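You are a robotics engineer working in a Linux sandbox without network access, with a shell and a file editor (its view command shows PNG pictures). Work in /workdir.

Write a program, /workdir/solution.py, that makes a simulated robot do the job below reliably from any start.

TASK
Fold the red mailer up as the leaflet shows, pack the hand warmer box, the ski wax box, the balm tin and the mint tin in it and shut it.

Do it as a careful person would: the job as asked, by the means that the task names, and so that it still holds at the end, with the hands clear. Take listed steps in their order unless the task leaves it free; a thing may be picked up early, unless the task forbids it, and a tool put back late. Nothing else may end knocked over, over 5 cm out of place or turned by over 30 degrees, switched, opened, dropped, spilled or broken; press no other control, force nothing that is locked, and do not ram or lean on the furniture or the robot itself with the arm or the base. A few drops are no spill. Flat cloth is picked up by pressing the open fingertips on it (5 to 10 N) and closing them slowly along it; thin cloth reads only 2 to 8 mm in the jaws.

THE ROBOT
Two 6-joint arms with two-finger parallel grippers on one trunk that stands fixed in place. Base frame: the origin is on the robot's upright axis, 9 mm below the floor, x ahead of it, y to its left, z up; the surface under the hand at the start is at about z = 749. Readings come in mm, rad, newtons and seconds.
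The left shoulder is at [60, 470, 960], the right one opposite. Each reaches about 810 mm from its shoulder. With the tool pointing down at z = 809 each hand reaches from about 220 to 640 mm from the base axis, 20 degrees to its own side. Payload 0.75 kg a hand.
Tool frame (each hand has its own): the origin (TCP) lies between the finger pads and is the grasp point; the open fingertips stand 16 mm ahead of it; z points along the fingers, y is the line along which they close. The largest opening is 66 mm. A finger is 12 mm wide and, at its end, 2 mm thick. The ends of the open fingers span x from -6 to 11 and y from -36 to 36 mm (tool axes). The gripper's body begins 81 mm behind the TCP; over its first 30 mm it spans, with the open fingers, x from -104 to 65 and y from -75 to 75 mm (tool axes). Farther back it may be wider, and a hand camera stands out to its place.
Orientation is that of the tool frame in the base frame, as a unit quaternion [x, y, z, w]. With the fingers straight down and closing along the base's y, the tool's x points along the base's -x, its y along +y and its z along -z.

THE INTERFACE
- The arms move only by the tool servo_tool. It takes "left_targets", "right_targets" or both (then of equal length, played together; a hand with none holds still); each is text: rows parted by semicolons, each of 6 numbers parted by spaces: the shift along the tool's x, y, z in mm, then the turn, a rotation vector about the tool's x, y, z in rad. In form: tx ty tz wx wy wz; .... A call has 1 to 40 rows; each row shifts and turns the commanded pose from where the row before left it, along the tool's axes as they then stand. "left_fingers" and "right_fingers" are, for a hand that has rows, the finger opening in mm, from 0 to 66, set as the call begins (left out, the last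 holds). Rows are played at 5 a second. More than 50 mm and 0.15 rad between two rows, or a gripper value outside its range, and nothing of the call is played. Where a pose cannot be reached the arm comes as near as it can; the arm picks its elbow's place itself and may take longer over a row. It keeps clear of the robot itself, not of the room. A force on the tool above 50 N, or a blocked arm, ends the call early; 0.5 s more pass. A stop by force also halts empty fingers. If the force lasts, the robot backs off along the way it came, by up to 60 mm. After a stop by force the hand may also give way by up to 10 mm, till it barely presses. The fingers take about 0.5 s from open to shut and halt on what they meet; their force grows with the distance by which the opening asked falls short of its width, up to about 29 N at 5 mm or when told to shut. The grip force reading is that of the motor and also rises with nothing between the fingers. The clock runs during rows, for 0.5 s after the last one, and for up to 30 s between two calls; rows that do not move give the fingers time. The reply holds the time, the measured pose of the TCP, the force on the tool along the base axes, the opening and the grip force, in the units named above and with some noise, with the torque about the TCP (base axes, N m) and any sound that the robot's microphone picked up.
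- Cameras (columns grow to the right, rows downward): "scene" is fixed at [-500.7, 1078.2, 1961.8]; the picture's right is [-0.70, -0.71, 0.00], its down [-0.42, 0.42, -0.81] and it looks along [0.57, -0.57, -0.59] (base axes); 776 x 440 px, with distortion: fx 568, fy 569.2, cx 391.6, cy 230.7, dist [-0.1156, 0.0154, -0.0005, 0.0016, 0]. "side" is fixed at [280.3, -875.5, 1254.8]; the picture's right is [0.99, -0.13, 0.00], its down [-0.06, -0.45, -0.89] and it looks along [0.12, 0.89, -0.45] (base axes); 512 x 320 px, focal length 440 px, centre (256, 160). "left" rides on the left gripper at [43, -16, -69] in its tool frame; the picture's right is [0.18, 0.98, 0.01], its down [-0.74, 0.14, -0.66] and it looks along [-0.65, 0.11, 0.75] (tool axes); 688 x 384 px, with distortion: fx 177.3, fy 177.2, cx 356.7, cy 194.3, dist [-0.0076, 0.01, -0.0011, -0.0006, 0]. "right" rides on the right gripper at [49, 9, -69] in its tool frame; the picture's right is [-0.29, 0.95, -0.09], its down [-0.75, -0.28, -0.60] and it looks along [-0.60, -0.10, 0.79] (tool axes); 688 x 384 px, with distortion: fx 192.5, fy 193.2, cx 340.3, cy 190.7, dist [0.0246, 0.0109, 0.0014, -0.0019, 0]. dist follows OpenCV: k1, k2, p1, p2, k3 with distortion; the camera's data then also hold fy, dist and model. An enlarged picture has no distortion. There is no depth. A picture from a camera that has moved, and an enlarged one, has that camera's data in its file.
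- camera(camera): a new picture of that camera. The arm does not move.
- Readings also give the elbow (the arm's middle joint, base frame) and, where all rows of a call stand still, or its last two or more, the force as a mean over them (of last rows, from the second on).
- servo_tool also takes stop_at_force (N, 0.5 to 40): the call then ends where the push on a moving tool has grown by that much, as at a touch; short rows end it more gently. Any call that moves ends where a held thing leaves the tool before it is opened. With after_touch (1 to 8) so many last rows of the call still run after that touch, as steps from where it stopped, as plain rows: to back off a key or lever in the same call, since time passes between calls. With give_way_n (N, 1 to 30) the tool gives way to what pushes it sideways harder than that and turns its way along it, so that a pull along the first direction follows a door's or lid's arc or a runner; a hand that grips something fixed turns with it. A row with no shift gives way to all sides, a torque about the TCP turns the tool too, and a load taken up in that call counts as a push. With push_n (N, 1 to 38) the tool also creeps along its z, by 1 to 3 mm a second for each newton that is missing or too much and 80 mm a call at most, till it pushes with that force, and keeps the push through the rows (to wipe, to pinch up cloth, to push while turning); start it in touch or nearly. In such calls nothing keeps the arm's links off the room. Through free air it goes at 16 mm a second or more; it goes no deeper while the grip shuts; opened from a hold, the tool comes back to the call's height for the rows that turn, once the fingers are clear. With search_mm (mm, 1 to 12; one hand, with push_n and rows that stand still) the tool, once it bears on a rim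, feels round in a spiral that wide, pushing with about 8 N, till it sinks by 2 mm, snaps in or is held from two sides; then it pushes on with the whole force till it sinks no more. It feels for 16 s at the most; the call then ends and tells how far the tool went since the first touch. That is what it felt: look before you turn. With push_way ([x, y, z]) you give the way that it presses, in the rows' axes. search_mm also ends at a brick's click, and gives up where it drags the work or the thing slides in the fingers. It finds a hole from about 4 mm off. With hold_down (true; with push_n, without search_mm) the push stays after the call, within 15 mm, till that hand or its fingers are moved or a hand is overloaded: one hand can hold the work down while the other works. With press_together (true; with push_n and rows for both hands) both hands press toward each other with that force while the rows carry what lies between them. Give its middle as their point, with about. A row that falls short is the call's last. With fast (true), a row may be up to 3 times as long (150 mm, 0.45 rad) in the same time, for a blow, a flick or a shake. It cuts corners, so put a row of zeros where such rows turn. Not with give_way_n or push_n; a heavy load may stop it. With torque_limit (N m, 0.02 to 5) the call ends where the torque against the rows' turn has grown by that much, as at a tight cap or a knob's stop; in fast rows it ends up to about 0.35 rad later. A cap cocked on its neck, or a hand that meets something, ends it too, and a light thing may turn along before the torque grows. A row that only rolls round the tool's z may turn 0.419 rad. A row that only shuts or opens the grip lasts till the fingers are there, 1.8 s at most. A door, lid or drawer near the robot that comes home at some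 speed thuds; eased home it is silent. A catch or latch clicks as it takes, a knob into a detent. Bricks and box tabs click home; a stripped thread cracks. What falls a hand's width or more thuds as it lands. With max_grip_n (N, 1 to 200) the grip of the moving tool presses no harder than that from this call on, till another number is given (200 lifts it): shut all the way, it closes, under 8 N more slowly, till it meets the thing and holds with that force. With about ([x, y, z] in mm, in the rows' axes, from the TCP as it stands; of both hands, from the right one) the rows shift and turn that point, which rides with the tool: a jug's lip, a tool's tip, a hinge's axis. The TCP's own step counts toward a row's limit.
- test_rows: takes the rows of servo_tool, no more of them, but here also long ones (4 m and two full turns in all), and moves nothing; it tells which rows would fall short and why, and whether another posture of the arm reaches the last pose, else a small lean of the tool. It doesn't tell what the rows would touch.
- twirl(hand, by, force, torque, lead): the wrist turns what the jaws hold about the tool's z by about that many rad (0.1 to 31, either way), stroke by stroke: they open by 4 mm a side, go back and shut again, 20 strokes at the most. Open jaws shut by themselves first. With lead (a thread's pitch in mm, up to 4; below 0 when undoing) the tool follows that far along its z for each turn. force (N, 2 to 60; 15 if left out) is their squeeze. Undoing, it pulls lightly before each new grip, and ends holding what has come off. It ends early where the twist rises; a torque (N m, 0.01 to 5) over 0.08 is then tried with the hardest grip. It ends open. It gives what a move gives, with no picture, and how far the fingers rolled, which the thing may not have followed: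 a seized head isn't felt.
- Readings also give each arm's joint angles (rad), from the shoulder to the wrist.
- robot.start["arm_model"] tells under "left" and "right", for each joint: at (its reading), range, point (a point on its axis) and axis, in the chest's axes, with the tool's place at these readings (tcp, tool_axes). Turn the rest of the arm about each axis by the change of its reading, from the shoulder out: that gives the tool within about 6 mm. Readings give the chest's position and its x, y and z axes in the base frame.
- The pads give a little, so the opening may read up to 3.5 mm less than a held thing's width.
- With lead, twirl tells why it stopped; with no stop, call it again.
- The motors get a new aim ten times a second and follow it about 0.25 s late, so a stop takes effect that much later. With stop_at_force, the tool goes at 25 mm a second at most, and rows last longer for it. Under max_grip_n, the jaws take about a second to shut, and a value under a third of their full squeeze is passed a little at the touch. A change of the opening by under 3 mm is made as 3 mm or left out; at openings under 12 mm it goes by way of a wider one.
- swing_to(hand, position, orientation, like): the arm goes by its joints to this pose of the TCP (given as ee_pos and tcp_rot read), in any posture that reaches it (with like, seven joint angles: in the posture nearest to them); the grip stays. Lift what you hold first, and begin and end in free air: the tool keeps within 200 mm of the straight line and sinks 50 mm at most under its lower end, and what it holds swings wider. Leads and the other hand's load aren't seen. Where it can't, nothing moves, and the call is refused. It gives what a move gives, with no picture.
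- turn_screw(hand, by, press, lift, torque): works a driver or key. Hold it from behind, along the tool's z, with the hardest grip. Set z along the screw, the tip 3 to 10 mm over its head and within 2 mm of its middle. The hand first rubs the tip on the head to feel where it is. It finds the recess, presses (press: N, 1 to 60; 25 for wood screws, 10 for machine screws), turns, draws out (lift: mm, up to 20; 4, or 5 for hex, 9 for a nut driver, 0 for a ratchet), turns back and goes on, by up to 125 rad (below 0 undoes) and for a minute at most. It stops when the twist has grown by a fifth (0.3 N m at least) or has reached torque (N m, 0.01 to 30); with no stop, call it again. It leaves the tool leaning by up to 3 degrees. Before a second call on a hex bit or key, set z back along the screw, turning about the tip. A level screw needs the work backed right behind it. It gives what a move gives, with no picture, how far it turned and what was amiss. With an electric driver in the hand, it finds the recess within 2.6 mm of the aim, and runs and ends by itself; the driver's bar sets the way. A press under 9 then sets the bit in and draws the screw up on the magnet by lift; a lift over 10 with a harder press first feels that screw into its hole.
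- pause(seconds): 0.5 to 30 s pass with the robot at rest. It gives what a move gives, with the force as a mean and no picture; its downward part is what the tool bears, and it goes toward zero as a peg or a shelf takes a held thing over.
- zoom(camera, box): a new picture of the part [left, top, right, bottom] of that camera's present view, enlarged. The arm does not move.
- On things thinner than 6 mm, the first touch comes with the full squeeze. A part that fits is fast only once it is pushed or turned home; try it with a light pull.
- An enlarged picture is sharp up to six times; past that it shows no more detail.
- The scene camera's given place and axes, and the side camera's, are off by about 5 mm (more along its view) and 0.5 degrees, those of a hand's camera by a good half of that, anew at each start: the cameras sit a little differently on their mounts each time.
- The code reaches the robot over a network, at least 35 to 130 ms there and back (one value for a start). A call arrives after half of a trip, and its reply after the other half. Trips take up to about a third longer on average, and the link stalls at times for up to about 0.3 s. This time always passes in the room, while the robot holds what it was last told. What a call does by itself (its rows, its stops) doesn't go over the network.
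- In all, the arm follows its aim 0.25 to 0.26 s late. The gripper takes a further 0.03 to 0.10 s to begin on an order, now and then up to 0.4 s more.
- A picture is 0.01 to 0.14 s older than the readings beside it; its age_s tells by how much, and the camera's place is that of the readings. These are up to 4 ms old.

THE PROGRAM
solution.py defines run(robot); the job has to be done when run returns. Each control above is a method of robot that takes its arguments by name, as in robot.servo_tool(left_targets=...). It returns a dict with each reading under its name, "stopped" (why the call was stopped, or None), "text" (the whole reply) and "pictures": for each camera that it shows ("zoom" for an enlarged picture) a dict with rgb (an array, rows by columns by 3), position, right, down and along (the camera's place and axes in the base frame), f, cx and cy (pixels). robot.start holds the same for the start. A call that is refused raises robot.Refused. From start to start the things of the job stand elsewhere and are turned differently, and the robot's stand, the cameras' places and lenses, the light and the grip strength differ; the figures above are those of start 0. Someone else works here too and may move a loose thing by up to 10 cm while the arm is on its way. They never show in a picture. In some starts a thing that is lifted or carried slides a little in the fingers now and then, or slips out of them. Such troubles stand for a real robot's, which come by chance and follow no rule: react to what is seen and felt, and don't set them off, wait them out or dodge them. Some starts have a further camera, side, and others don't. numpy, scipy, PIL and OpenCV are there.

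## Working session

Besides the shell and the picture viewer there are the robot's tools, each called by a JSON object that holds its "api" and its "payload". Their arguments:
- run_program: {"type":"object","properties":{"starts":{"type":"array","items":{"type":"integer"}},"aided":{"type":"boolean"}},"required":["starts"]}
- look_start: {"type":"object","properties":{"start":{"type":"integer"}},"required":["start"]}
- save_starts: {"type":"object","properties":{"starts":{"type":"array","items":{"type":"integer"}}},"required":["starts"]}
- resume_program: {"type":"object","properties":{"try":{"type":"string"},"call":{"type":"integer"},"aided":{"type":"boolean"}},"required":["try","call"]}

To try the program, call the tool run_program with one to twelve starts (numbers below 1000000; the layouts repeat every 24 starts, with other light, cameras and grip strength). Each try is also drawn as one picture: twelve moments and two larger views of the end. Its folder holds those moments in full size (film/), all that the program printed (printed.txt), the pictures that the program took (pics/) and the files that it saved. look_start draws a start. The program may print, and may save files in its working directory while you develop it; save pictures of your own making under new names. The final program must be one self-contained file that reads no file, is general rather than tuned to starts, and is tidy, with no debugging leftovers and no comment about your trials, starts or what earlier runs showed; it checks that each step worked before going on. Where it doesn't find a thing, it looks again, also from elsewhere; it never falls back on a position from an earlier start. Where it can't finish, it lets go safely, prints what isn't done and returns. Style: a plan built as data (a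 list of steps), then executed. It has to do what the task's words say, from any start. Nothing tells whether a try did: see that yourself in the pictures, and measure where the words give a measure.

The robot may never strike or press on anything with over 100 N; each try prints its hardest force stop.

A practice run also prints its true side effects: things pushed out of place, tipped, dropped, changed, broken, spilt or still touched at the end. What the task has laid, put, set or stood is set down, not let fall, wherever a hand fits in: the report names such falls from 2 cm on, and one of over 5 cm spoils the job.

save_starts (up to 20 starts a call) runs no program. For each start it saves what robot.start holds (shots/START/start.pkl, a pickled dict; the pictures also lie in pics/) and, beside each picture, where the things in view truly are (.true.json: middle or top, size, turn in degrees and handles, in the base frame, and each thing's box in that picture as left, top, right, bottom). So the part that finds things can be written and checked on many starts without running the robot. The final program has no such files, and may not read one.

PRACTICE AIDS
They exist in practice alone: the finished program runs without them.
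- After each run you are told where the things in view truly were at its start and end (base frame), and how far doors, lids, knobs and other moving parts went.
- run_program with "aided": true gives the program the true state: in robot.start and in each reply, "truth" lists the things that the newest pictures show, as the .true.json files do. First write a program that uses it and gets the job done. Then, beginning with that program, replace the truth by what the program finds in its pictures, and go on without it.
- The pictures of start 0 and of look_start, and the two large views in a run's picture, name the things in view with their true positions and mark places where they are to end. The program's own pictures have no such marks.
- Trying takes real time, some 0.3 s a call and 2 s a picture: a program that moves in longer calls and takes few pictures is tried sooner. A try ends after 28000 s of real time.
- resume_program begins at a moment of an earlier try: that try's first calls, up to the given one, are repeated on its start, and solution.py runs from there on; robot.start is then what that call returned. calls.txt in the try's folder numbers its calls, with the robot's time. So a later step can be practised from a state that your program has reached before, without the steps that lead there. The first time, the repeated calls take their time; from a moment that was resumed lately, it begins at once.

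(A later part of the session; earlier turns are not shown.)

```bash
cd /workdir; cat src/50_survey*; sed -n '/^class /,$p' src/45_sight.py
```

```text
# ---------------------------------------------------------------- the table, the leaflet's stand and the things to pack

class Good:
    """A thing to pack. Its frame lies under its middle, x across it and y along it."""
    height = 17.5

    def __init__(self, name, colour, width, length):
        self.name, self.colour, self.usual = name, colour, vec(width, length)
        self.size, self.round = self.usual, width == length
        self.pose = None             # on the table
        self.seat = None             # in the mailer's frame, once it is packed
        self.tones = None            # less those of the table

    def points(self):
        outline = vec((-1, -1), (1, -1), (1, 1), (-1, 1)) * self.size / 2
        points = spread(outline, 8.0) * (1, 1, 0)
        if self.round:
            points /= np.maximum(1, np.linalg.norm(points, axis=1, keepdims=True) / (self.size[0] / 2))
        return points + EZ * self.height

    def resemblance(self, tones):
        """How much nearer each pixel is to this thing's tones or its white letters (1) than to the table's (-1)."""
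        def distance(by):
            return np.linalg.norm(by - 0.75 * by.mean(-1, keepdims=True), axis=-1)

        nearer = (distance(tones) - distance(tones - self.tones)) / distance(self.tones)
        return np.maximum(np.clip(4 * nearer, -1, 1), likeness(tones, "white"))


def best_run(values):
    """The run of neighbours with the greatest sum in any row: that sum, the row, and where the run begins and ends."""
    total = np.pad(np.cumsum(np.atleast_2d(values), 1), ((0, 0), (1, 0)))
    gain = total - np.minimum.accumulate(total, 1)
    row, end = np.unravel_index(gain.argmax(), gain.shape)
    return gain[row, end], row, total[row, :end + 1].argmin(), end


def grid(frame, us, vs):
    return apply(frame, block(us, vs, (0,))).reshape(len(us), len(vs), 3)


def likeness(tones, colour):
    """How much each pixel speaks for a colour (1) or against it (-1), from its tones less those of the table."""
    red, green, blue = np.moveaxis(tones, -1, 0)
    margins = {"green": (green - red - 0.5, green - blue + 0.2, green + 0.5),
               "blue": (green - red - 0.35, blue - green - 0.35, blue - 0.3),
               "yellow": (green - blue - 0.25, red - green + 0.75, green - 0.4),
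               "white": (blue - 0.9, green - 0.8, red - 0.5),
               "table": (0.3 - abs(green - red), 0.3 - abs(blue - green), 0.8 - abs(green + 0.15))}[colour]
    return np.clip(np.min(margins, 0) * 5, -1, 1)


def consensus(maps):
    return np.nansum(maps, 0) / (np.isfinite(maps).sum(0) + 0.5)


class Surveyor(Sight):
    """Maps where the table is free and finds the things to pack."""

    def __init__(self, robot):
        super().__init__(robot)
        self.goods = [Good("hand warmer box", "green", 50, 85), Good("ski wax box", "blue", 42, 80),
                      Good("balm tin", "yellow", 50, 50), Good("mint tin", "white", 41, 61)]
        self.stand = NOTHING         # points on the leaflet's stand
        self.unsure = None           # points at the table's height that did not look like table

    def mind_things(self, but=None):
        """From now on keep clear of the stand and of the goods on the table."""
        self.things = np.vstack([self.stand] + [apply(good.pose, good.points()) for good in self.goods
                                                if good is not but and good.pose is not None])

    def from_above(self, view, points):
        """The tones in a view at these points less those of the table; nan where the view does not show them."""
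        def tones(at):
            local = apply(inv(camera), at)
            pixels = view.pixels(local)
            shown = (view.sample(view.clear, pixels) > 0) & (local[..., 2] > 20)
            shown &= camera[2, 3] - at[..., 2] > 0.4 * np.linalg.norm(local, axis=-1)
            return np.where(shown[..., None], tone(view.sample(view.rgb, pixels)), np.nan)

        camera = self.camera(view)
        if view.plain is None:
            around = tones(grid(self.placed(0, 0, 0), range(330, 650, 8), range(-450, 450, 8))).reshape(-1, 3)
            view.plain = self.table_tones(view, around)
        return tones(points) - view.plain

    def table_tones(self, view, tones):
        tones = tones[abs(tones[..., 0] - tones[..., 1] - self.redness[view.hand][0]) < 0.3]
        return np.percentile(tones, 45, axis=0) if len(tones) > 40 else np.nan

    def find_line(self, views, angles, us, measure):
        """The straight edge on the table that measures the most: a frame at its right end, with x across it."""
        best, vs = (4.0, None), np.arange(-600, 800, 12)
        for angle in angles:
            frame = self.placed(0, 0, angle)
            points = grid(frame, us, vs)
            tones = np.array([self.from_above(view, points) for view in views])
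            tones[:, blank_cover(apply(inv(self.box), points)[..., :2], 8)] = np.nan
            steps = (tones[:, 3:] + tones[:, 2:-1] - tones[:, 1:-2] - tones[:, :-3]) / 2
            score, row, begin, _ = best_run(consensus(measure(*np.moveaxis(steps, -1, 0))))
            if score > best[0]:
                best = (score, frame @ pose(p=(np.mean(us[row + 1:row + 3]), vs[begin], 0)))
        return best[1]

    def look_round(self):
        """Pictures of the whole table within reach."""
        views = []
        for hand in HANDS:
            self.withdraw(OTHER[hand])
            for x, y in ((280, 120), (320, 420), (520, 420), (580, 150)):
                target = vec(x, SIDE[hand] * y, self.table)
                views.append(self.look_down(hand, target, 160, self.outlooks(hand, target, 40, 50, (280, 430))))
        return views

    def look_down(self, hand, target, radius, outlooks):
        """Take the picture that shows the most of the table round a point, and the most nearly from above."""
        ground = target + block(*[np.linspace(-radius, radius, 9)] * 2, (0,))

        def worth(view):
            camera = self.camera(view)
            shown = view.sample(view.clear, view.pixels(apply(inv(camera), ground))).mean()
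            return 10 * shown - 5 * math.acos(unit(camera[:3, 3] - target)[2])

        return self.visit(hand, outlooks, worth)

    def map_table(self, views):
        """Find the table's near edge, the foot of the leaflet's stand, and where the table is bare."""
        edge = self.find_line(views, range(-20, 21, 2), np.arange(140, 400, 6), lambda red, green, blue: np.minimum(
            abs(red + green + blue) / 3 + 2 * abs(red - green), 0.5) - 0.12)
        self.edge = self.placed(170, 0, 0) if edge is None else edge
        self.edge = self.edge @ pose(p=EX * min(0, self.on_table(self.box[:3, 3]) - 50))
        foot = self.find_line(views, range(-40, 41, 2), np.arange(380, 900, 6),
                              lambda red, green, blue: np.clip(blue, -0.2, 0.7) - 0.3)
        if foot is not None:
            board = block((0,), range(-10, 471, 16), range(0, 300, 18))
            self.stand = apply(foot, np.vstack([board + 0.5 * board[:, 2:] * EX, block(range(0, 220, 10), (-10,), (3,))]))
            self.screens = [apply(foot, [(z / 2, y, z) for y in (-10, 470) for z in (10, 300)])]
        ground = grid(self.placed(0, 0, 0), range(150, 750, 8), range(-600, 600, 8))
        bare = consensus([likeness(self.from_above(view, ground), "table") for view in views])
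        bare[blank_cover(apply(inv(self.box), ground)[..., :2], 8)] = 1
        for good in self.goods:
            bare[np.linalg.norm(ground - good.pose[:3, 3], axis=-1) < 65] = 1
        self.unsure = cKDTree(np.vstack([ground[cv2.blur(bare, (5, 5)) < 0.1], ground[0]]))

    def find_goods(self, views):
        """Find roughly where the things that are still to be packed lie."""
        ground = grid(self.placed(0, 0, 0), range(150, 780, 4), range(-680, 680, 4))
        tones = np.array([self.from_above(view, ground + EZ * Good.height) for view in views])
        setting = 0.6 * cv2.blur(consensus(likeness(tones, "table")), (37, 37))
        for good in self.goods:
            if good.seat is None:
                alike = consensus(likeness(tones, good.colour))
                score = cv2.GaussianBlur(alike, (0, 0), 3) - cv2.blur(np.maximum(alike + 0.6, 0), (45, 45)) + setting
                if score.max() < -0.3:
                    raise Trouble("the %s is not in sight" % good.name)
                good.pose = pose(p=ground[np.unravel_index(score.argmax(), score.shape)])
                setting[np.linalg.norm(ground - good.pose[:3, 3], axis=-1) < 40] = -9

    def surroundings(self, view, place):
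        """Level points round a place; the view's tones are taken against the table there from now on."""
        ground, view.plain = grid(place, *[np.arange(-150, 151, 2.0)] * 2), 0
        view.plain = self.table_tones(view, self.from_above(view, ground)[apply(inv(self.edge), ground)[..., 0] > 10])
        return ground

    def outline(self, view, good):
        """Find a thing near its last place in a view from above and fit its outline; tell whether it was found."""
        ground, near = self.surroundings(view, raised(good.pose, good.height)), np.arange(-64, 64.1, 0.5)
        tones = self.from_above(view, ground)
        alike = np.nan_to_num(likeness(tones, good.colour), nan=-0.7)
        score = cv2.GaussianBlur(alike, (0, 0), 7) - cv2.blur(alike, (81, 81))
        for colour in {"green", "blue", "yellow"} - {good.colour}:
            score -= 4 * cv2.blur((likeness(tones, colour) > 0.7) * 1.0, (23, 23))
        score -= np.linalg.norm(ground - good.pose[:3, 3], axis=-1) / 500
        score[apply(inv(self.edge), ground)[..., 0] < 0] = -9
        middle = ground[np.unravel_index(score.argmax(), score.shape)]

        def rectangle(angle):
            frame = pose(turn(EZ, angle), middle)
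            patch = self.from_above(view, grid(frame, near, near))
            own = np.nan_to_num(np.maximum(likeness(patch, good.colour), likeness(patch, "white")), nan=-0.3)
            for colour in {"green", "blue", "yellow"} - {good.colour}:
                own[likeness(patch, colour) > 0.7] = -1
            along = slice(88, 168)
            for _ in range(3):
                across = slice(*best_run(own[:, along].sum(1))[2:])
                total, _, *ends = best_run(own[across].sum(0))
                along = slice(*ends)
            ends = near[0] - 0.25 + 0.5 * vec((across.start, along.start), (across.stop, along.stop))
            size = (ends[1] - ends[0]) / (0.894 if good.round else 1)
            return total - 5 * (size[0] > size[1]) * total, angle, frame @ pose(p=(*ends.mean(0), -good.height)), size

        best = max(map(rectangle, range(0, 180, 10)), key=lambda fit: fit[0])
        _, _, place, size = max(map(rectangle, range(best[1] - 6, best[1] + 7)), key=lambda fit: fit[0])
        if score.max() > 0.15:
            good.pose = place
        if score.max() < 0.15 or np.abs(size / good.usual - 1).max() > 0.17:
            return False
        good.size = np.full(2, size.max()) if good.round else size
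        good.tones = np.nanmedian(self.from_above(view, apply(place, good.points() * (0.8, 0.85, 1))), axis=0)
        return True

    def spot(self, good):
        """Find just how a thing lies; where it is not, look from higher up, and then all round."""
        for k, height in enumerate((200, 330, 200, 200, 330, 200, 240)):
            if k == 3:
                self.find_goods(self.look_round())
            hand, target = HANDS[int(good.pose[1, 3] < 0)], apply(good.pose, EZ * good.height)
            self.withdraw(OTHER[hand])
            outlooks = (self.outlooks(hand, target, 40, 30, (height - 20, height + 30), 14)
                        or self.outlooks(hand, target, 40, 30, (height - 40, height + 80), 40))
            view = self.look_down(hand, target, 50 if height < 300 else 140, outlooks)
            if self.outline(view, good) and height < 300 and np.linalg.norm(good.pose[:2, 3] - target[:2]) < 35:
                self.mind_things()
                return
        raise Trouble("the %s cannot be made out" % good.name)

    def misplacement(self, hand, good, place):
        """How far a thing right under a hand's camera is from where it should be; nan if it is not there at all."""
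        self.wait()
        view, near = self.photograph(hand), np.arange(-70, 71)
        self.surroundings(view, raised(place, good.height))
        own = np.nan_to_num(good.resemblance(self.from_above(view, grid(raised(place, good.height), near, near))))
        shifts = np.dstack(np.mgrid[-50:51, -50:51])
        shape, shifts = np.linalg.norm(shifts / good.size, 2 if good.round else np.inf, -1) < 0.5, shifts[30:-30, 30:-30]
        score = cv2.matchTemplate(np.float32(own), np.float32(shape), cv2.TM_CCORR) - 12 * np.linalg.norm(shifts, axis=-1)
        best = np.unravel_index(score.argmax(), score.shape)
        return place[:3, :2] @ shifts[best] * (1 if score[best] > -0.05 * shape.sum() else np.nan)

    def survey(self):
        """Learn the arms' errors and where everything is."""
        self.find_blank(self.robot.start["pictures"])
        views = self.calibrate()[::2] + self.look_round()
        self.find_goods(views)
        self.map_table(views)
        self.mind_things()
        for good in sorted(self.goods, key=lambda good: good.pose[1, 3]):
            self.spot(good)
class Sight(Rig):
    """Looks at the mailer with the hands' cameras and fits its outline."""

    def __init__(self, robot):
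        super().__init__(robot)
        self.errors = np.zeros(30)
        self.redness = {}            # for each hand's camera: of the table and of the card
        self.latest = {hand: View(robot.start["pictures"][hand], self.arms[hand]) for hand in HANDS}
        self.seen = None             # the unknowns as they were last made out
        self.fast = set()            # the creases that a tab has locked
        self.lost = False            # whether the last look failed
        self.screens = []            # corners of things against which the mailer cannot be made out
        self.contents = []           # for each thing that is packed, points on it in the mailer's frame

    def placed(self, x, y, yaw):
        return pose(turn(EZ, yaw), (x, y, self.table))

    def unknowns(self):
        return np.r_[self.box[:2, 3], heading(self.box), self.table, [self.folds[c] for c in CREASES], self.errors]

    def adopt(self, x):
        self.table, self.errors = x[TABLE], x[20:].copy()
        self.box, self.folds = self.placed(*x[PLACE]), dict(zip(CREASES, x[FOLDS]))
        for hand, arm in self.arms.items():
            arm.zero, arm.shift = np.radians(x[ERRORS[hand]][:6]), x[ERRORS[hand]][6:9]

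    def camera(self, view, x=None):
        e = (self.unknowns() if x is None else x)[ERRORS[view.hand]]
        return (pose(p=e[6:9]) @ forward(view.hand, view.q + np.radians(e[:6])) @ view.mount
                @ pose(rot(np.radians(e[12:])), e[9:12]))

    def seen_poses(self, view, x, camera=None):
        """The panels' poses in the frame of the camera."""
        camera = self.camera(view, x) if camera is None else camera
        return inv(camera) @ pose(turn(EZ, x[2]), x[[0, 1, TABLE]]) @ stacked_panel_poses(tuple(x[FOLDS]))

    def find_blank(self, pictures):
        """The rough place of the flat blank: where its shape best matches the red in all pictures, seen from above."""
        cell = 8.0
        ground = np.dstack(np.mgrid[-150:1050:cell, -750:750:cell])
        patch = np.dstack(np.mgrid[-320:321:cell, -320:321:cell])
        maps = []
        for name, picture in pictures.items():
            view = View(picture)
            pixels = view.pixels(apply(inv(view.given), np.dstack([ground, ground[..., 0] * 0 + self.table])))
            redness, lit = view.sample(view.redness, pixels), view.sample(view.rgb, pixels)[..., 0] > 70
            if lit.sum() > 200:
                level = (np.percentile(redness[lit], 40) + max(1.1, np.percentile(redness[lit], 98))) / 2
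                maps.append((np.clip((redness - level) * 5, -1, 1) * lit, 9 if name in HANDS else 3))
        best = (0, None)
        for yaw in range(-180, 180, 4):
            shape = blank_cover(patch @ turn(EZ, yaw)[:2, :2]).astype(np.float32)
            score = sum(cv2.GaussianBlur(cv2.dilate(cv2.filter2D(m.astype(np.float32), -1, shape),
                                                    np.ones((slack, slack))), (0, 0), 1) for m, slack in maps)
            at = np.unravel_index(np.argmax(score), ground.shape[:2])
            best = max(best, (np.max(score) / shape.sum(), (*ground[at], yaw)), key=lambda found: found[0])
        if best[0] < 0.3:
            raise Trouble("the flat mailer is not in sight")
        self.box = self.placed(*best[1])

    def screen(self, view, margin=4, opening=None):
        """Mark in a view what the robot and other things cover."""
        inward, other = inv(self.camera(view)), self.arms[OTHER[view.hand]]
        arm = self.arms[view.hand]
        for corners in hand_hulls(opening or arm.width)[:3]:
            view.hide(apply(inward @ arm.true_pose(view.q), corners), margin)
        joints = [T[:3, 3] for T in links(other.hand, other.q + other.zero)]
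        cube = block(*[(-38, 38)] * 3)
        bodies = [apply(other.true_pose(), corners) for corners in hand_hulls(other.width)] + [PLATFORM]
        bodies += [apply(self.box, points) for points in self.contents] + self.screens
        bodies += [np.vstack([cube + joints[a], cube + joints[b]]) for a, b in ((1, 2), (2, 4))]
        lid = self.box @ panel_poses(self.folds)["lid"]
        if inv(inward @ lid)[2, 3] < 0:
            bodies.append(apply(lid, LABEL))
        for corners in bodies:
            view.hide(apply(inward, corners))

    def photograph(self, hand, margin=4):
        view = self.latest[hand] = View(self.robot.camera(camera=hand)["pictures"][hand], self.arms[hand])
        self.screen(view, margin)
        if hand in self.redness:
            view.judge(*self.redness[hand])
        return view

    def outlooks(self, hand, target, count, gap, distances=(220, 430), slant=62):
        """Views toward a point that this hand can reach, as yet without a picture."""
        arm, points, found = self.arms[hand], np.vstack([self.card_points()[::3], self.things]), []
        for _ in range(100 * count):
            tilt, around, roll, up = self.random.uniform((0, 0, 0, 8), (slant, 360, 360, 34))
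            R = turn(EZ, around) @ turn(EY, 180 - tilt) @ turn(EZ, roll)
            T = pose(R, target - R[:, 2] * self.random.uniform(*distances)) @ pose(turn(EY, up))
            room, q = arm.postures([T @ pose(p=-self.latest[hand].mount[:3, 3])])[self.random.integers(2)]
            if room > 8 and self.clearance(hand, q, 66, points) > gap:
                view = copy.copy(self.latest[hand])
                view.q, view.clear = q, np.ones_like(view.clear)
                self.screen(view, opening=66)
                found.append(view)
                if len(found) == count:
                    break
        return found

    def visit(self, hand, outlooks, worth, margin=4):
        """Take a picture from the outlook that is worth the most."""
        arm = self.arms[hand]
        for view in sorted(outlooks, key=lambda view: 0.12 * np.abs(view.q - arm.q).sum() - worth(view))[:4]:
            try:
                self.travel(hand, view.q, 66, 1)
            except NoWay:
                continue
            self.wait()
            return self.photograph(hand, margin)
        raise NoWay("the %s hand finds no place to look from" % hand)

    def equations(self, view, x, free, reach=None):
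        """Normal equations for the free unknowns from the edges in one view (with no reach: those to be expected),
        and how many edge points agree with x and how many were looked for."""
        camera = self.camera(view, x)
        poses = self.seen_poses(view, x, camera)
        panel, points, pixels, outward = view.contour(poses)
        if len(pixels) < 5:
            return np.zeros((len(free), len(free))), np.zeros(len(free)), 0, 0
        local = carried(poses[panel], points)
        moved = [carried(self.seen_poses(view, x + 0.01 * (np.arange(len(x)) == k), camera if k < 20 else None)[panel],
                         points) for k in free]
        moved += [apply(pose(rot(e[3:]), e[:3]), local) for e in np.diag(WOBBLE * 0.01)]
        slopes = ((view.pixels(np.array(moved)) - pixels) * outward).sum(-1).T * 100
        slopes = np.c_[slopes, np.full(len(slopes), 0.3)]
        offset = view.edges(pixels, outward, reach) if reach else np.zeros(len(pixels))
        grain = 0.6 + 0.6 * view.focal[0] / local[:, 2]
        weight = np.nan_to_num(1 / (1 + (offset / (0.3 * (reach or 1))) ** 2)) / (grain + 0.1 * (reach or 2)) ** 2
        H, b = (slopes.T * weight) @ slopes, (slopes.T * weight) @ np.nan_to_num(offset)
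        n = len(free)
        share = H[:n, n:] @ np.linalg.inv(H[n:, n:] + np.eye(7))
        wrong = view.contradictions(pixels, outward, local[:, 2:]) if reach else 0
        return H[:n, :n] - share @ H[n:, :n], b[:n] - share @ b[n:], (np.abs(offset) < 1.5 * grain).sum(), wrong

    def fit(self, views, x, expected, spread, reaches=(6, 4, 3, 2, 2)):
        """Fit the unknowns to the edges: the unknowns, how well the free ones are known, and the share of the
        outline that agrees."""
        free, x = np.flatnonzero(spread), x.copy()
        for reach in reaches:
            H, b, right, wrong = map(sum, zip(*(self.equations(view, x, free, reach) for view in views)))
            trust = 1 / (spread[free] ** 2 + 0.3 * (x - expected)[free] ** 2)
            H = H + np.diag(trust)
            x[free] += np.linalg.solve(H, b - trust * (x - expected)[free])
            x[FOLDS] = np.clip(x[FOLDS], -25, FOLD_LIMITS)
        return x, H, right / (right + wrong + 5)

    def search(self, views, x, expected, spread, rounds):
        """A random search for the unknowns that make the silhouettes cover the most red: their score and they."""
        free = np.flatnonzero(spread)
        odds = np.sqrt(spread[free]) / np.sqrt(spread[free]).sum()
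        cameras = [self.camera(view, x) for view in views]
        areas = [(2 * np.linalg.norm(C[:3, 3] - self.box[:3, 3]) / v.focal[0]) ** 2 for v, C in zip(views, cameras)]

        def score(y):
            covered = sum(area * np.vdot(view.coarse, view.silhouette(
                self.seen_poses(view, y, camera if free[-1] < 20 else None), 0.5).astype(np.float32))
                for view, camera, area in zip(views, cameras, areas))
            return covered - 150 * len(views) * np.log1p(((y - expected)[free] / spread[free]) ** 2).sum()

        best = score(x)
        for _ in range(rounds):
            y, picks = x.copy(), self.random.choice(free, self.random.integers(1, 4), p=odds)
            y[picks] += self.random.normal(size=len(picks)) * spread[picks] * 10 ** self.random.uniform(-1.2, 0.5)
            if CHILD.get(picks[0]) in free and self.random.uniform() < 0.4:
                y[CHILD[picks[0]]] -= (y - x)[picks[0]] * self.random.uniform(0.5, 2)
            y[FOLDS] = np.clip(y[FOLDS], -25, FOLD_LIMITS)
            merit = score(y)
            if merit > best:
                best, x = merit, y
        return best, x

    def gain(self, view, x, free, known):
        return np.linalg.slogdet(known + self.equations(view, x, free)[0])[1]

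    def learn_colours(self, views, x, slack):
        """Measure the redness of the table and of the card, slack pixels to either side of the expected outline."""
        table, card = [], []
        for view in views:
            mask = view.silhouette(self.seen_poses(view, x))
            depth = cv2.distanceTransform(mask, cv2.DIST_L2, 3) - cv2.distanceTransform(1 - mask, cv2.DIST_L2, 3)
            usable = (view.clear > 0) & (view.rgb[..., 0] > 55)
            card += list(view.redness[usable & (depth > slack / 2)])
            table += list(view.redness[usable & (depth < -slack) & (depth > -slack - 25)])
        if min(len(card), len(table)) < 100 or np.percentile(card, 60) < np.median(table) + 0.25:
            raise Trouble("the mailer is not where it was first seen")
        self.redness[views[0].hand] = np.median(table), np.percentile(card, 60)
        for view in views:
            view.judge(*self.redness[view.hand])

    def calibrate(self, count=11):
        """Find the arms' errors, the table's height and the blank's place from pictures of the blank from all round."""
        expected, views, hands = self.unknowns(), [], sorted(HANDS, key=lambda hand: -SIDE[hand] * self.box[1, 3])
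        x, spread = expected.copy(), np.r_[20, 20, 3, 8, np.zeros(46)]
        for hand in hands:
            self.withdraw(OTHER[hand])
            spread[ERRORS[hand]] = ERROR_SPREAD
            free, own = np.flatnonzero(spread), []
            known = np.diag(spread[free] ** -2.0) + sum(self.equations(view, x, free)[0] for view in views)
            rough = np.r_[spread[:3] * (not views), np.zeros(47)]
            rough[ERRORS[hand]][[0, 3, 4, 5]] = 3
            for k in range(count):
                outlooks = self.outlooks(hand, apply(self.box, (0, 60, 0)), 25, 90 if k < 2 else 40)
                own.append(self.visit(hand, outlooks, lambda view: self.gain(view, x, free, known), 12))
                self.learn_colours(own, x, 5 if k else 25)
                if k < 3:
                    x = self.search(own, x, expected, rough, 700)[1]
                x, known, agreed = self.fit(views[::3] + own, x, expected, spread, (12, 8, 5, 3, 2)[3 * (k > 4):])
                self.adopt(x)
            views += own
        x, known, agreed = self.fit(views, x, expected, spread, (4, 2, 2))
        if agreed < 0.8:
            raise Trouble("the pictures of the flat mailer do not agree")
        self.adopt(x)
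        self.seen = x
        return views

    def glance(self, hand):
        """Check from where a hand is that the mailer still lies as it did."""
        self.wait()
        view = self.photograph(hand)
        inside = cv2.erode(view.silhouette(self.seen_poses(view, self.unknowns())), np.ones((11, 11))) * view.clear > 0
        if (view.evidence[inside] < -0.5).sum() > 0.3 * (inside.sum() + 500):
            raise Trouble("the mailer has been moved")

    def look(self, first, *changed):
        """Find where the mailer lies and how it is folded now. first: the hand that looks first; changed:
        the creases that were worked on."""
        expected, self.lost = self.unknowns(), True
        spread = np.r_[12, 12, 6, 0, [0 if c in self.fast else 15 if c in changed else 4 if abs(self.folds[c]) > 4 else 1
                                      for c in CREASES], np.zeros(30)]
        free, x, before, views = np.flatnonzero(spread), expected, np.where(spread, self.seen, expected), []
        known = np.diag(spread[free] ** -2.0)
        for k in range(7):
            hand = (first, OTHER[first])[k // 2 % 2]
            try:
                self.withdraw(OTHER[hand])
                outlooks = self.outlooks(hand, self.card_points().mean(0), 20, 45 + 10 * k, (240 + 20 * k, 430))
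                views.append(self.visit(hand, outlooks, lambda view: self.gain(view, x, free, known)))
            except NoWay:
                continue
            starts = [x, before] + [expected + (before - expected) * self.random.uniform()
                                    + self.random.normal(size=50) * spread * (1 + k * (np.arange(50) < 3))
                                    for _ in range(5 * (k > 1))]
            x = max((self.search(views, start, expected, spread, 800) for start in starts), key=lambda a: a[0])[1]
            x, known, agreed = self.fit(views, x, expected, spread)
            doubt = np.sqrt(np.diag(np.linalg.inv(known)))[:3]
            if agreed > 0.8:
                self.adopt(x)
                if len(views) > 1 and doubt.max() < 0.5 + 0.1 * k and agreed > 0.95 - 0.025 * k:
                    self.seen, self.lost = x, False
                    return
        raise Trouble("the mailer's shape cannot be made out")


CHILD = {4 + CREASES.index(PANELS[name][0]): 4 + k for k, name in reversed(list(enumerate(CREASES)))
         if PANELS[name][0] != "floor"}
```

```bash
cd /workdir; cat mk.sh t.sh f2.sh f24.sh l.sh w.sh x.sh tools/res.sh tools/ed.py; cat exp/dev3.py; cat /tmp/o.py
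```

```text
#!/bin/bash
cd /workdir; for f in src/*.py "$@"; do cat $f; printf '\n\n'; done > solution.py; python3 -m py_compile solution.py
# t.sh < script : run an offline script with tools/st.py loaded
cd /workdir; export OMP_NUM_THREADS=1 OPENBLAS_NUM_THREADS=1; f=$(mktemp /tmp/tXXXX.py); (echo "exec(open('/workdir/tools/st.py').read())"; cat) > $f; timeout 560 python3 -u $f "$@"
cd /workdir; export OMP_NUM_THREADS=1 OPENBLAS_NUM_THREADS=1; (timeout 550 python3 -u tools/fake.py $1 > /tmp/a.txt 2>&1 &  timeout 550 python3 -u tools/fake.py $2 > /tmp/b.txt 2>&1; wait); for f in a b; do tail -n 60 /tmp/$f.txt | grep -v '\^\^' | cut -c1-220 | tr '\n' ';' ; echo; done
cd /workdir; export OMP_NUM_THREADS=1 OPENBLAS_NUM_THREADS=1; mkdir -p /tmp/f; echo ${2:-$(seq 0 23)} | tr ' ' '\n' | xargs -P2 -I{} sh -c "timeout 400 python3 -u tools/fake.py {} $1 > /tmp/f/{}.txt 2>&1"; for n in ${2:-$(seq 0 23)}; do echo -n "$n: "; grep -v '^\[array\|^clear_table .. ok' /tmp/f/$n.txt | tr '\n' ';' | sed 's/raise_front \[\] ok//g; s/  */ /g; s/back ear/be/g' | tr -d "'[]" | cut -c1-260; done
# l.sh RUN "STARTS" [n]: the last n looks and troubles of each start
cd /workdir; for s in $2; do echo "== $s"; grep '^#' runs/$1_start$s/log.txt | tail -n ${3:-99} | sed 's/^# //; s/ cpu[0-9]*//; s/ v[0-9]*:2 / /; s/raise_//; s/While trying to //; s/ d-\?[0-2],-\?[0-2],-\?[01]\b//' | tr -d "'" | cut -c1-150; done
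# w.sh RUN START [from-call] : compact log
cd /workdir; for s in $2; do echo == $s; grep -v '^   carry\|^ spot\|  moved\|^   let_g\|^   relea\|glance' runs/$1_start$s/log.txt | grep -v "${4:-zzzz}" | awk -v c=${3:-0} '{ if (match($0,/ c[0-9]+/) && substr($0,RSTART+2,RLENGTH-2)+0>=c) p=1; if (p||c==0) print }' | sed 's/\[ */[/g; s/  */ /g; s/-0\([ )]\)/0\1/g' | cut -c1-200; done
# x.sh RUN START FROM TO : full log between two calls
cd /workdir; awk -v a=$3 -v b=$4 '{ if (match($0,/ c[0-9]+/)) c=substr($0,RSTART+2,RLENGTH-2)+0; if (c>=a && c<=b) print }' runs/$1_start$2/log.txt | grep -v "${5:-zzzz}" | sed 's/\[ */[/g; s/  */ /g; s/-0\([ )]\)/0\1/g; s/hand warmer box/HW/; s/ski wax box/WAX/; s/ tin//' | cut -c1-180
# res.sh RUN_startN CALL [RUN_startN CALL ...]: build a solution that resumes from the states saved at those calls (picked by time)
cd /workdir; python3 -c "
import pickle,sys;a=sys.argv[1:];print('STATES=%r'%[pickle.load(open('runs/%s/states.pkl'%r,'rb'))[int(c)] for r,c in zip(a[::2],a[1::2])])" "$@" > /tmp/s.py; ./mk.sh exp/dev3.py /tmp/s.py /tmp/o.py
def sub(f,a,b,n=1):
    import glob
    f=glob.glob('/workdir/src/'+f+'*')[0] if f[0].isdigit() else '/workdir/'+f
    s=open(f).read();assert s.count(a)>=1 and (n==0 or s.count(a)==n),(f,s.count(a),a[:60]);open(f,'w').write(s.replace(a,b))
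def cut(f,a,b,new=''):
    import glob
    f=glob.glob('/workdir/src/'+f+'*')[0];s=open(f).read();i=s.index(a);j=s.index(b,i) if b else len(s);open(f,'w').write(s[:i]+new+s[j:])
import pickle,traceback,time,sys
np.set_printoptions(precision=1,suppress=True,linewidth=200)
NAMES={'front wall':'front','back wall':'back','lid':'lid','tuck flap':'tuck'}
for a,b in (('left','-'),('right','+')):
    for c,d in (('outer wall','outer'),('wall top','top'),('inner wall','inner'),('front ear','front ear'),('back ear','back ear'),('lid wing','wing')): NAMES[a+' '+c]=d+b
def short(k): return k.replace('front ear','fe').replace('back ear','be').replace('outer','o').replace('inner','i').replace('top','t').replace('wing','w').replace('front','F').replace('back','B')
LOG=open('log.txt','w',buffering=1)
def say(*a): LOG.write(' '.join(map(str,a))+'\n')
def print(*a): say('##',*a)
SHOWN={};SPLIT=();STOP_AFTER=3;STOP_AT=None;STATE=None;STATES=None
class Stop(Exception): pass
class Count:
    def __init__(s,r): s.r=r;s.n=0;s.start=r.start;s.Refused=r.Refused
    def __getattr__(s,k):
        def f(**a): s.n+=1;return getattr(s.r,k)(**a)
        return f
Plain=Packer
class Packer(Plain):
    def __init__(s,robot):
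        global P;P=s
        s.tfolds=dict.fromkeys(CREASES,0.);s.titems={};s.tbox=None;s.shots=[];s.off=np.eye(4);s.troubles=0;s.states={};s.m=None
        super().__init__(Count(robot))
        if STATE: s.restore(pickle.loads(STATE))
        s.take(robot.start)
    def state(s):
        d={k:v for k,v in s.__dict__.items() if k not in ('robot','arms','latest','shots','goods','states','last','heard','unsure')}
        d['goods']=[g.__dict__ for g in s.goods];d['unsure']=s.unsure.data[::2].astype(np.float32) if s.unsure else None;d['arms']={h:a.__dict__ for h,a in s.arms.items()};d['n']=s.robot.n
        return pickle.dumps(d)
    def restore(s,d):
        for g,v in zip(s.goods,d.pop('goods')): g.__dict__.update(v)
        for h,v in d.pop('arms').items(): s.arms[h].__dict__.update(v)
        s.robot.n=d.pop('n')+2;s.__dict__.update(d);s.contents=[apply(g.seat,g.points()) for g in s.goods if g.seat is not None];s.unsure=cKDTree(s.unsure);s.screens=s.screens or [s.stand[[1,16,494,509]]] if len(s.stand) else []
    def take(s,r):
        super().take(r);s.t=r.get('time_s',0);s.fresh=set();s.last=r;s.truth(r)
        ex=[l for l in r['text'].split('\n') if not l.startswith(('left_','right_','time_s','chest','left joints','right joints','stops so'))]
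        if ex: say('  TEXT',str(ex).replace('; the commanded pose is now the measured one','')[:160])
    def truth(s,r):
        for t in r.get('truth',[]):
            if t['name']=='red mailer': s.tbox=pose(turn(EZ,t['yaw']),(*t['centre'][:2],t['centre'][2]-1.4));s.m=(t['centre'],t['yaw'],t['tilt'])
            elif 'now' in t: s.tfolds[NAMES[t['name'][11:]]]=t['now'];s.fresh.add(NAMES[t['name'][11:]])
            elif 'centre' in t:
                o=s.titems.get(t['name'],t);s.titems[t['name']]=t
                if np.abs(vec(*o['centre'])-t['centre']).max()>2: say('  moved',t['name'],t['centre'],t['yaw'],t.get('tilt'),'in box',apply(inv(s.tbox),t['centre']))
    def photograph(s,hand,margin=4):
        r=s.robot.camera(camera=hand);pic=r['pictures'][hand];s.truth(r)
        s.shots.append(dict(hand=hand,pic={**pic,'rgb':None},n=s.robot.n,arms={h:(a.q,a.width) for h,a in s.arms.items()},t=s.t,tbox=s.tbox,tfolds=dict(s.tfolds),fresh=set(s.fresh),x=s.unknowns(),items=dict(s.titems),off=s.off,why=[f.name for f in traceback.extract_stack()][-6:]))
        s.shots[-1]['png']=cv2.imencode('.png',np.asarray(pic['rgb']))[1]
        view=s.latest[hand]=View(pic,s.arms[hand]);s.screen(view,margin)
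        if hand in s.redness: view.judge(*s.redness[hand])
        return view
    def calibrate(s):
        v=super().calibrate()
        if s.m: s.off=s.box@inv(s.tbox);say('# cal',s.box[:3,3]-s.tbox[:3,3])
        return v
    def err(s,least=0):
        if not s.m: return ''
        D=inv(s.off@s.tbox)@s.box;return ('d%d,%d,%d'%tuple(np.round([*D[:2,3],heading(D)])) if np.abs([*D[:2,3],heading(D)]).max()>=least else '')+(' tilt%d'%s.m[2] if s.m[2]>1 else '')
    def look(s,h,*c):
        n=len(s.shots);who=sys._getframe(1).f_code.co_name;t0=time.process_time();x0=s.unknowns()
        try: super().look(h,*c)
        finally:
            for sh in s.shots[n:]: sh['look']=(n,c,x0)
            fr=set().union(*[sh['fresh'] for sh in s.shots[n:]])
            say('# %s c%d t%d v%d:%d cpu%d'%(who,s.robot.n,s.t,n,len(s.shots)-n,time.process_time()-t0),'(%.0f %.0f %.0f)'%tuple(s.unknowns()[:3]),s.err(),' '.join('%s=%.0f'%(short(k),v)+('/%.0f'%s.tfolds[k] if k in fr and abs(v-s.tfolds[k])>3 else '') for k,v in s.folds.items() if (k in c and len(c)<16) or (k in fr and abs(v-s.tfolds[k])>5) or abs(v-x0[4+CREASES.index(k)])>5))
        s.states[s.robot.n]=s.state()
        if STOP_AT and STOP_AT(s): raise Stop()
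    def glance(s,h):
        try: super().glance(h)
        finally: say('   glance v%d'%(len(s.shots)-1))
    def spot(s,g):
        n=len(s.shots);super().spot(g);t=s.titems.get(g.name)
        if t: say(' spot',g.name,len(s.shots)-n,g.pose[:2,3]-apply(s.off,t['centre'])[:2],g.size-t['size'][1::-1],'%.0f'%((heading(g.pose)-t['yaw'])%180-90))
    def misplacement(s,h,g,place):
        r=None
        try: r=super().misplacement(h,g,place);return r
        finally:
            t=s.titems.get(g.name);say(' mis v%d'%(len(s.shots)-1),g.name,r is not None and r@place[:3,:2],t and apply(inv(place)@s.off,t['centre']),t and t.get('tilt'));s.shots[-1]['mis']=(g.name,g.size,place)
    def play(s,aims,*a,**k):
        f=sys._getframe(1)
        while f.f_code.co_name in ('move','work','grip','bear_down'): f=f.f_back
        while f.f_code.co_name in SPLIT and len(next(iter(aims.values())))>4:
            super().play({h:p[:4] for h,p in aims.items()},*a,**k);s.line('.',aims);aims={h:p[4:] for h,p in aims.items()}
        try: super().play(aims,*a,**k)
        finally:
            if f.f_code.co_name not in ('look','travel','spot','look_round'):
                s.line(f.f_code.co_name,aims)
    def swing(s,h,q):
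        super().swing(h,q);a=s.arms[h]
        if np.linalg.norm(a.lag())>9 and sys._getframe(1).f_code.co_name=='travel': say('  SWING c%d'%s.robot.n,h,a.lag(),np.degrees(a.aim),np.degrees(a.q-a.aim),a.force)
    def line(s,name,hands):
        for h in hands:
            a=s.arms[h]
            if np.linalg.norm(a.lag())>14: say('  LAG',h,np.degrees(a.aim).round(),np.degrees(a.q-a.aim),a.force)
        ch={k:v for k,v in s.tfolds.items() if abs(v-SHOWN.get(k,0))>=1.5};SHOWN.update(ch)
        say('  ',name[:5],'c%d'%s.robot.n,*['%s %d,%d,%d w%.1f'%(h[0],*np.round(tip_of(inv(s.box)@a.true_pose())-tip_of(inv(s.box)@a.true_pose(a.aim))),a.width) for h in hands for a in [s.arms[h]]],s.err(3),' '.join('%s=%.0f'%(short(k),v) for k,v in ch.items()));SHOWN['name']=name
    def recover(s):
        e=sys.exc_info()[1];say('## at',[(f.name,f.lineno) for f in traceback.extract_tb(e.__traceback__)][1:],'c%d'%s.robot.n)
        s.troubles+=1
        if s.troubles>=STOP_AFTER: raise Stop()
        super().recover()
plain_run=run
def run(robot):
    global STATE
    if STATES: STATE=min(STATES,key=lambda d:abs(pickle.loads(d)['t']-robot.start['time_s']))
    if STATE: robot.start['pictures']={h:robot.camera(camera=h)['pictures'][h] for h in HANDS};d=pickle.loads(STATE)['arms'];[robot.start.setdefault(h+k,v) for h in HANDS for k,v in (('_joint angles',np.insert(d[h]['q']*vec(*[-SIDE[h],1,1,-SIDE[h],1,-SIDE[h]]),2,0)),('_gripper_width',66),('_force',[0,0,0]))]
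    try: plain_run(robot)
    except Stop: say('## stop')
    except Exception as e: say('## CRASH',traceback.format_exc()[-900:])
    pickle.dump(dict(shots=P.shots,x=P.unknowns(),redness=P.redness,start=robot.start),open('shots.pkl','wb'));pickle.dump(P.states,open('states.pkl','wb'))
STOP_AFTER=1
def pinch(s,way,opening=26,first=True):
    if first: return Plain.pinch(s,way,opening,first)
    def show(): a=s.arms['left'];s.line('p',HANDS);say('     ',np.degrees(a.aim),np.degrees(a.q-a.aim),a.force,s.last['left_ft_torque'],s.last['right_force'])
    s.begin([way],opening);show();say(s.latest['left'].mount[:3,3],s.errors[:15])
    for k in range(1,8):
        s.work({'left':[slide(way.poses[0],way.poses[1],k/7)]});show()
    ims=[s.robot.zoom(camera='scene',box=[170,150,380,290])['pictures']['zoom']['rgb'],s.robot.camera(camera='left')['pictures']['left']['rgb']]
    cv2.imwrite('m.png',np.hstack([cv2.resize(np.asarray(i),(700,440)) for i in ims])[...,::-1]);raise Stop()
Packer.pinch=pinch
```

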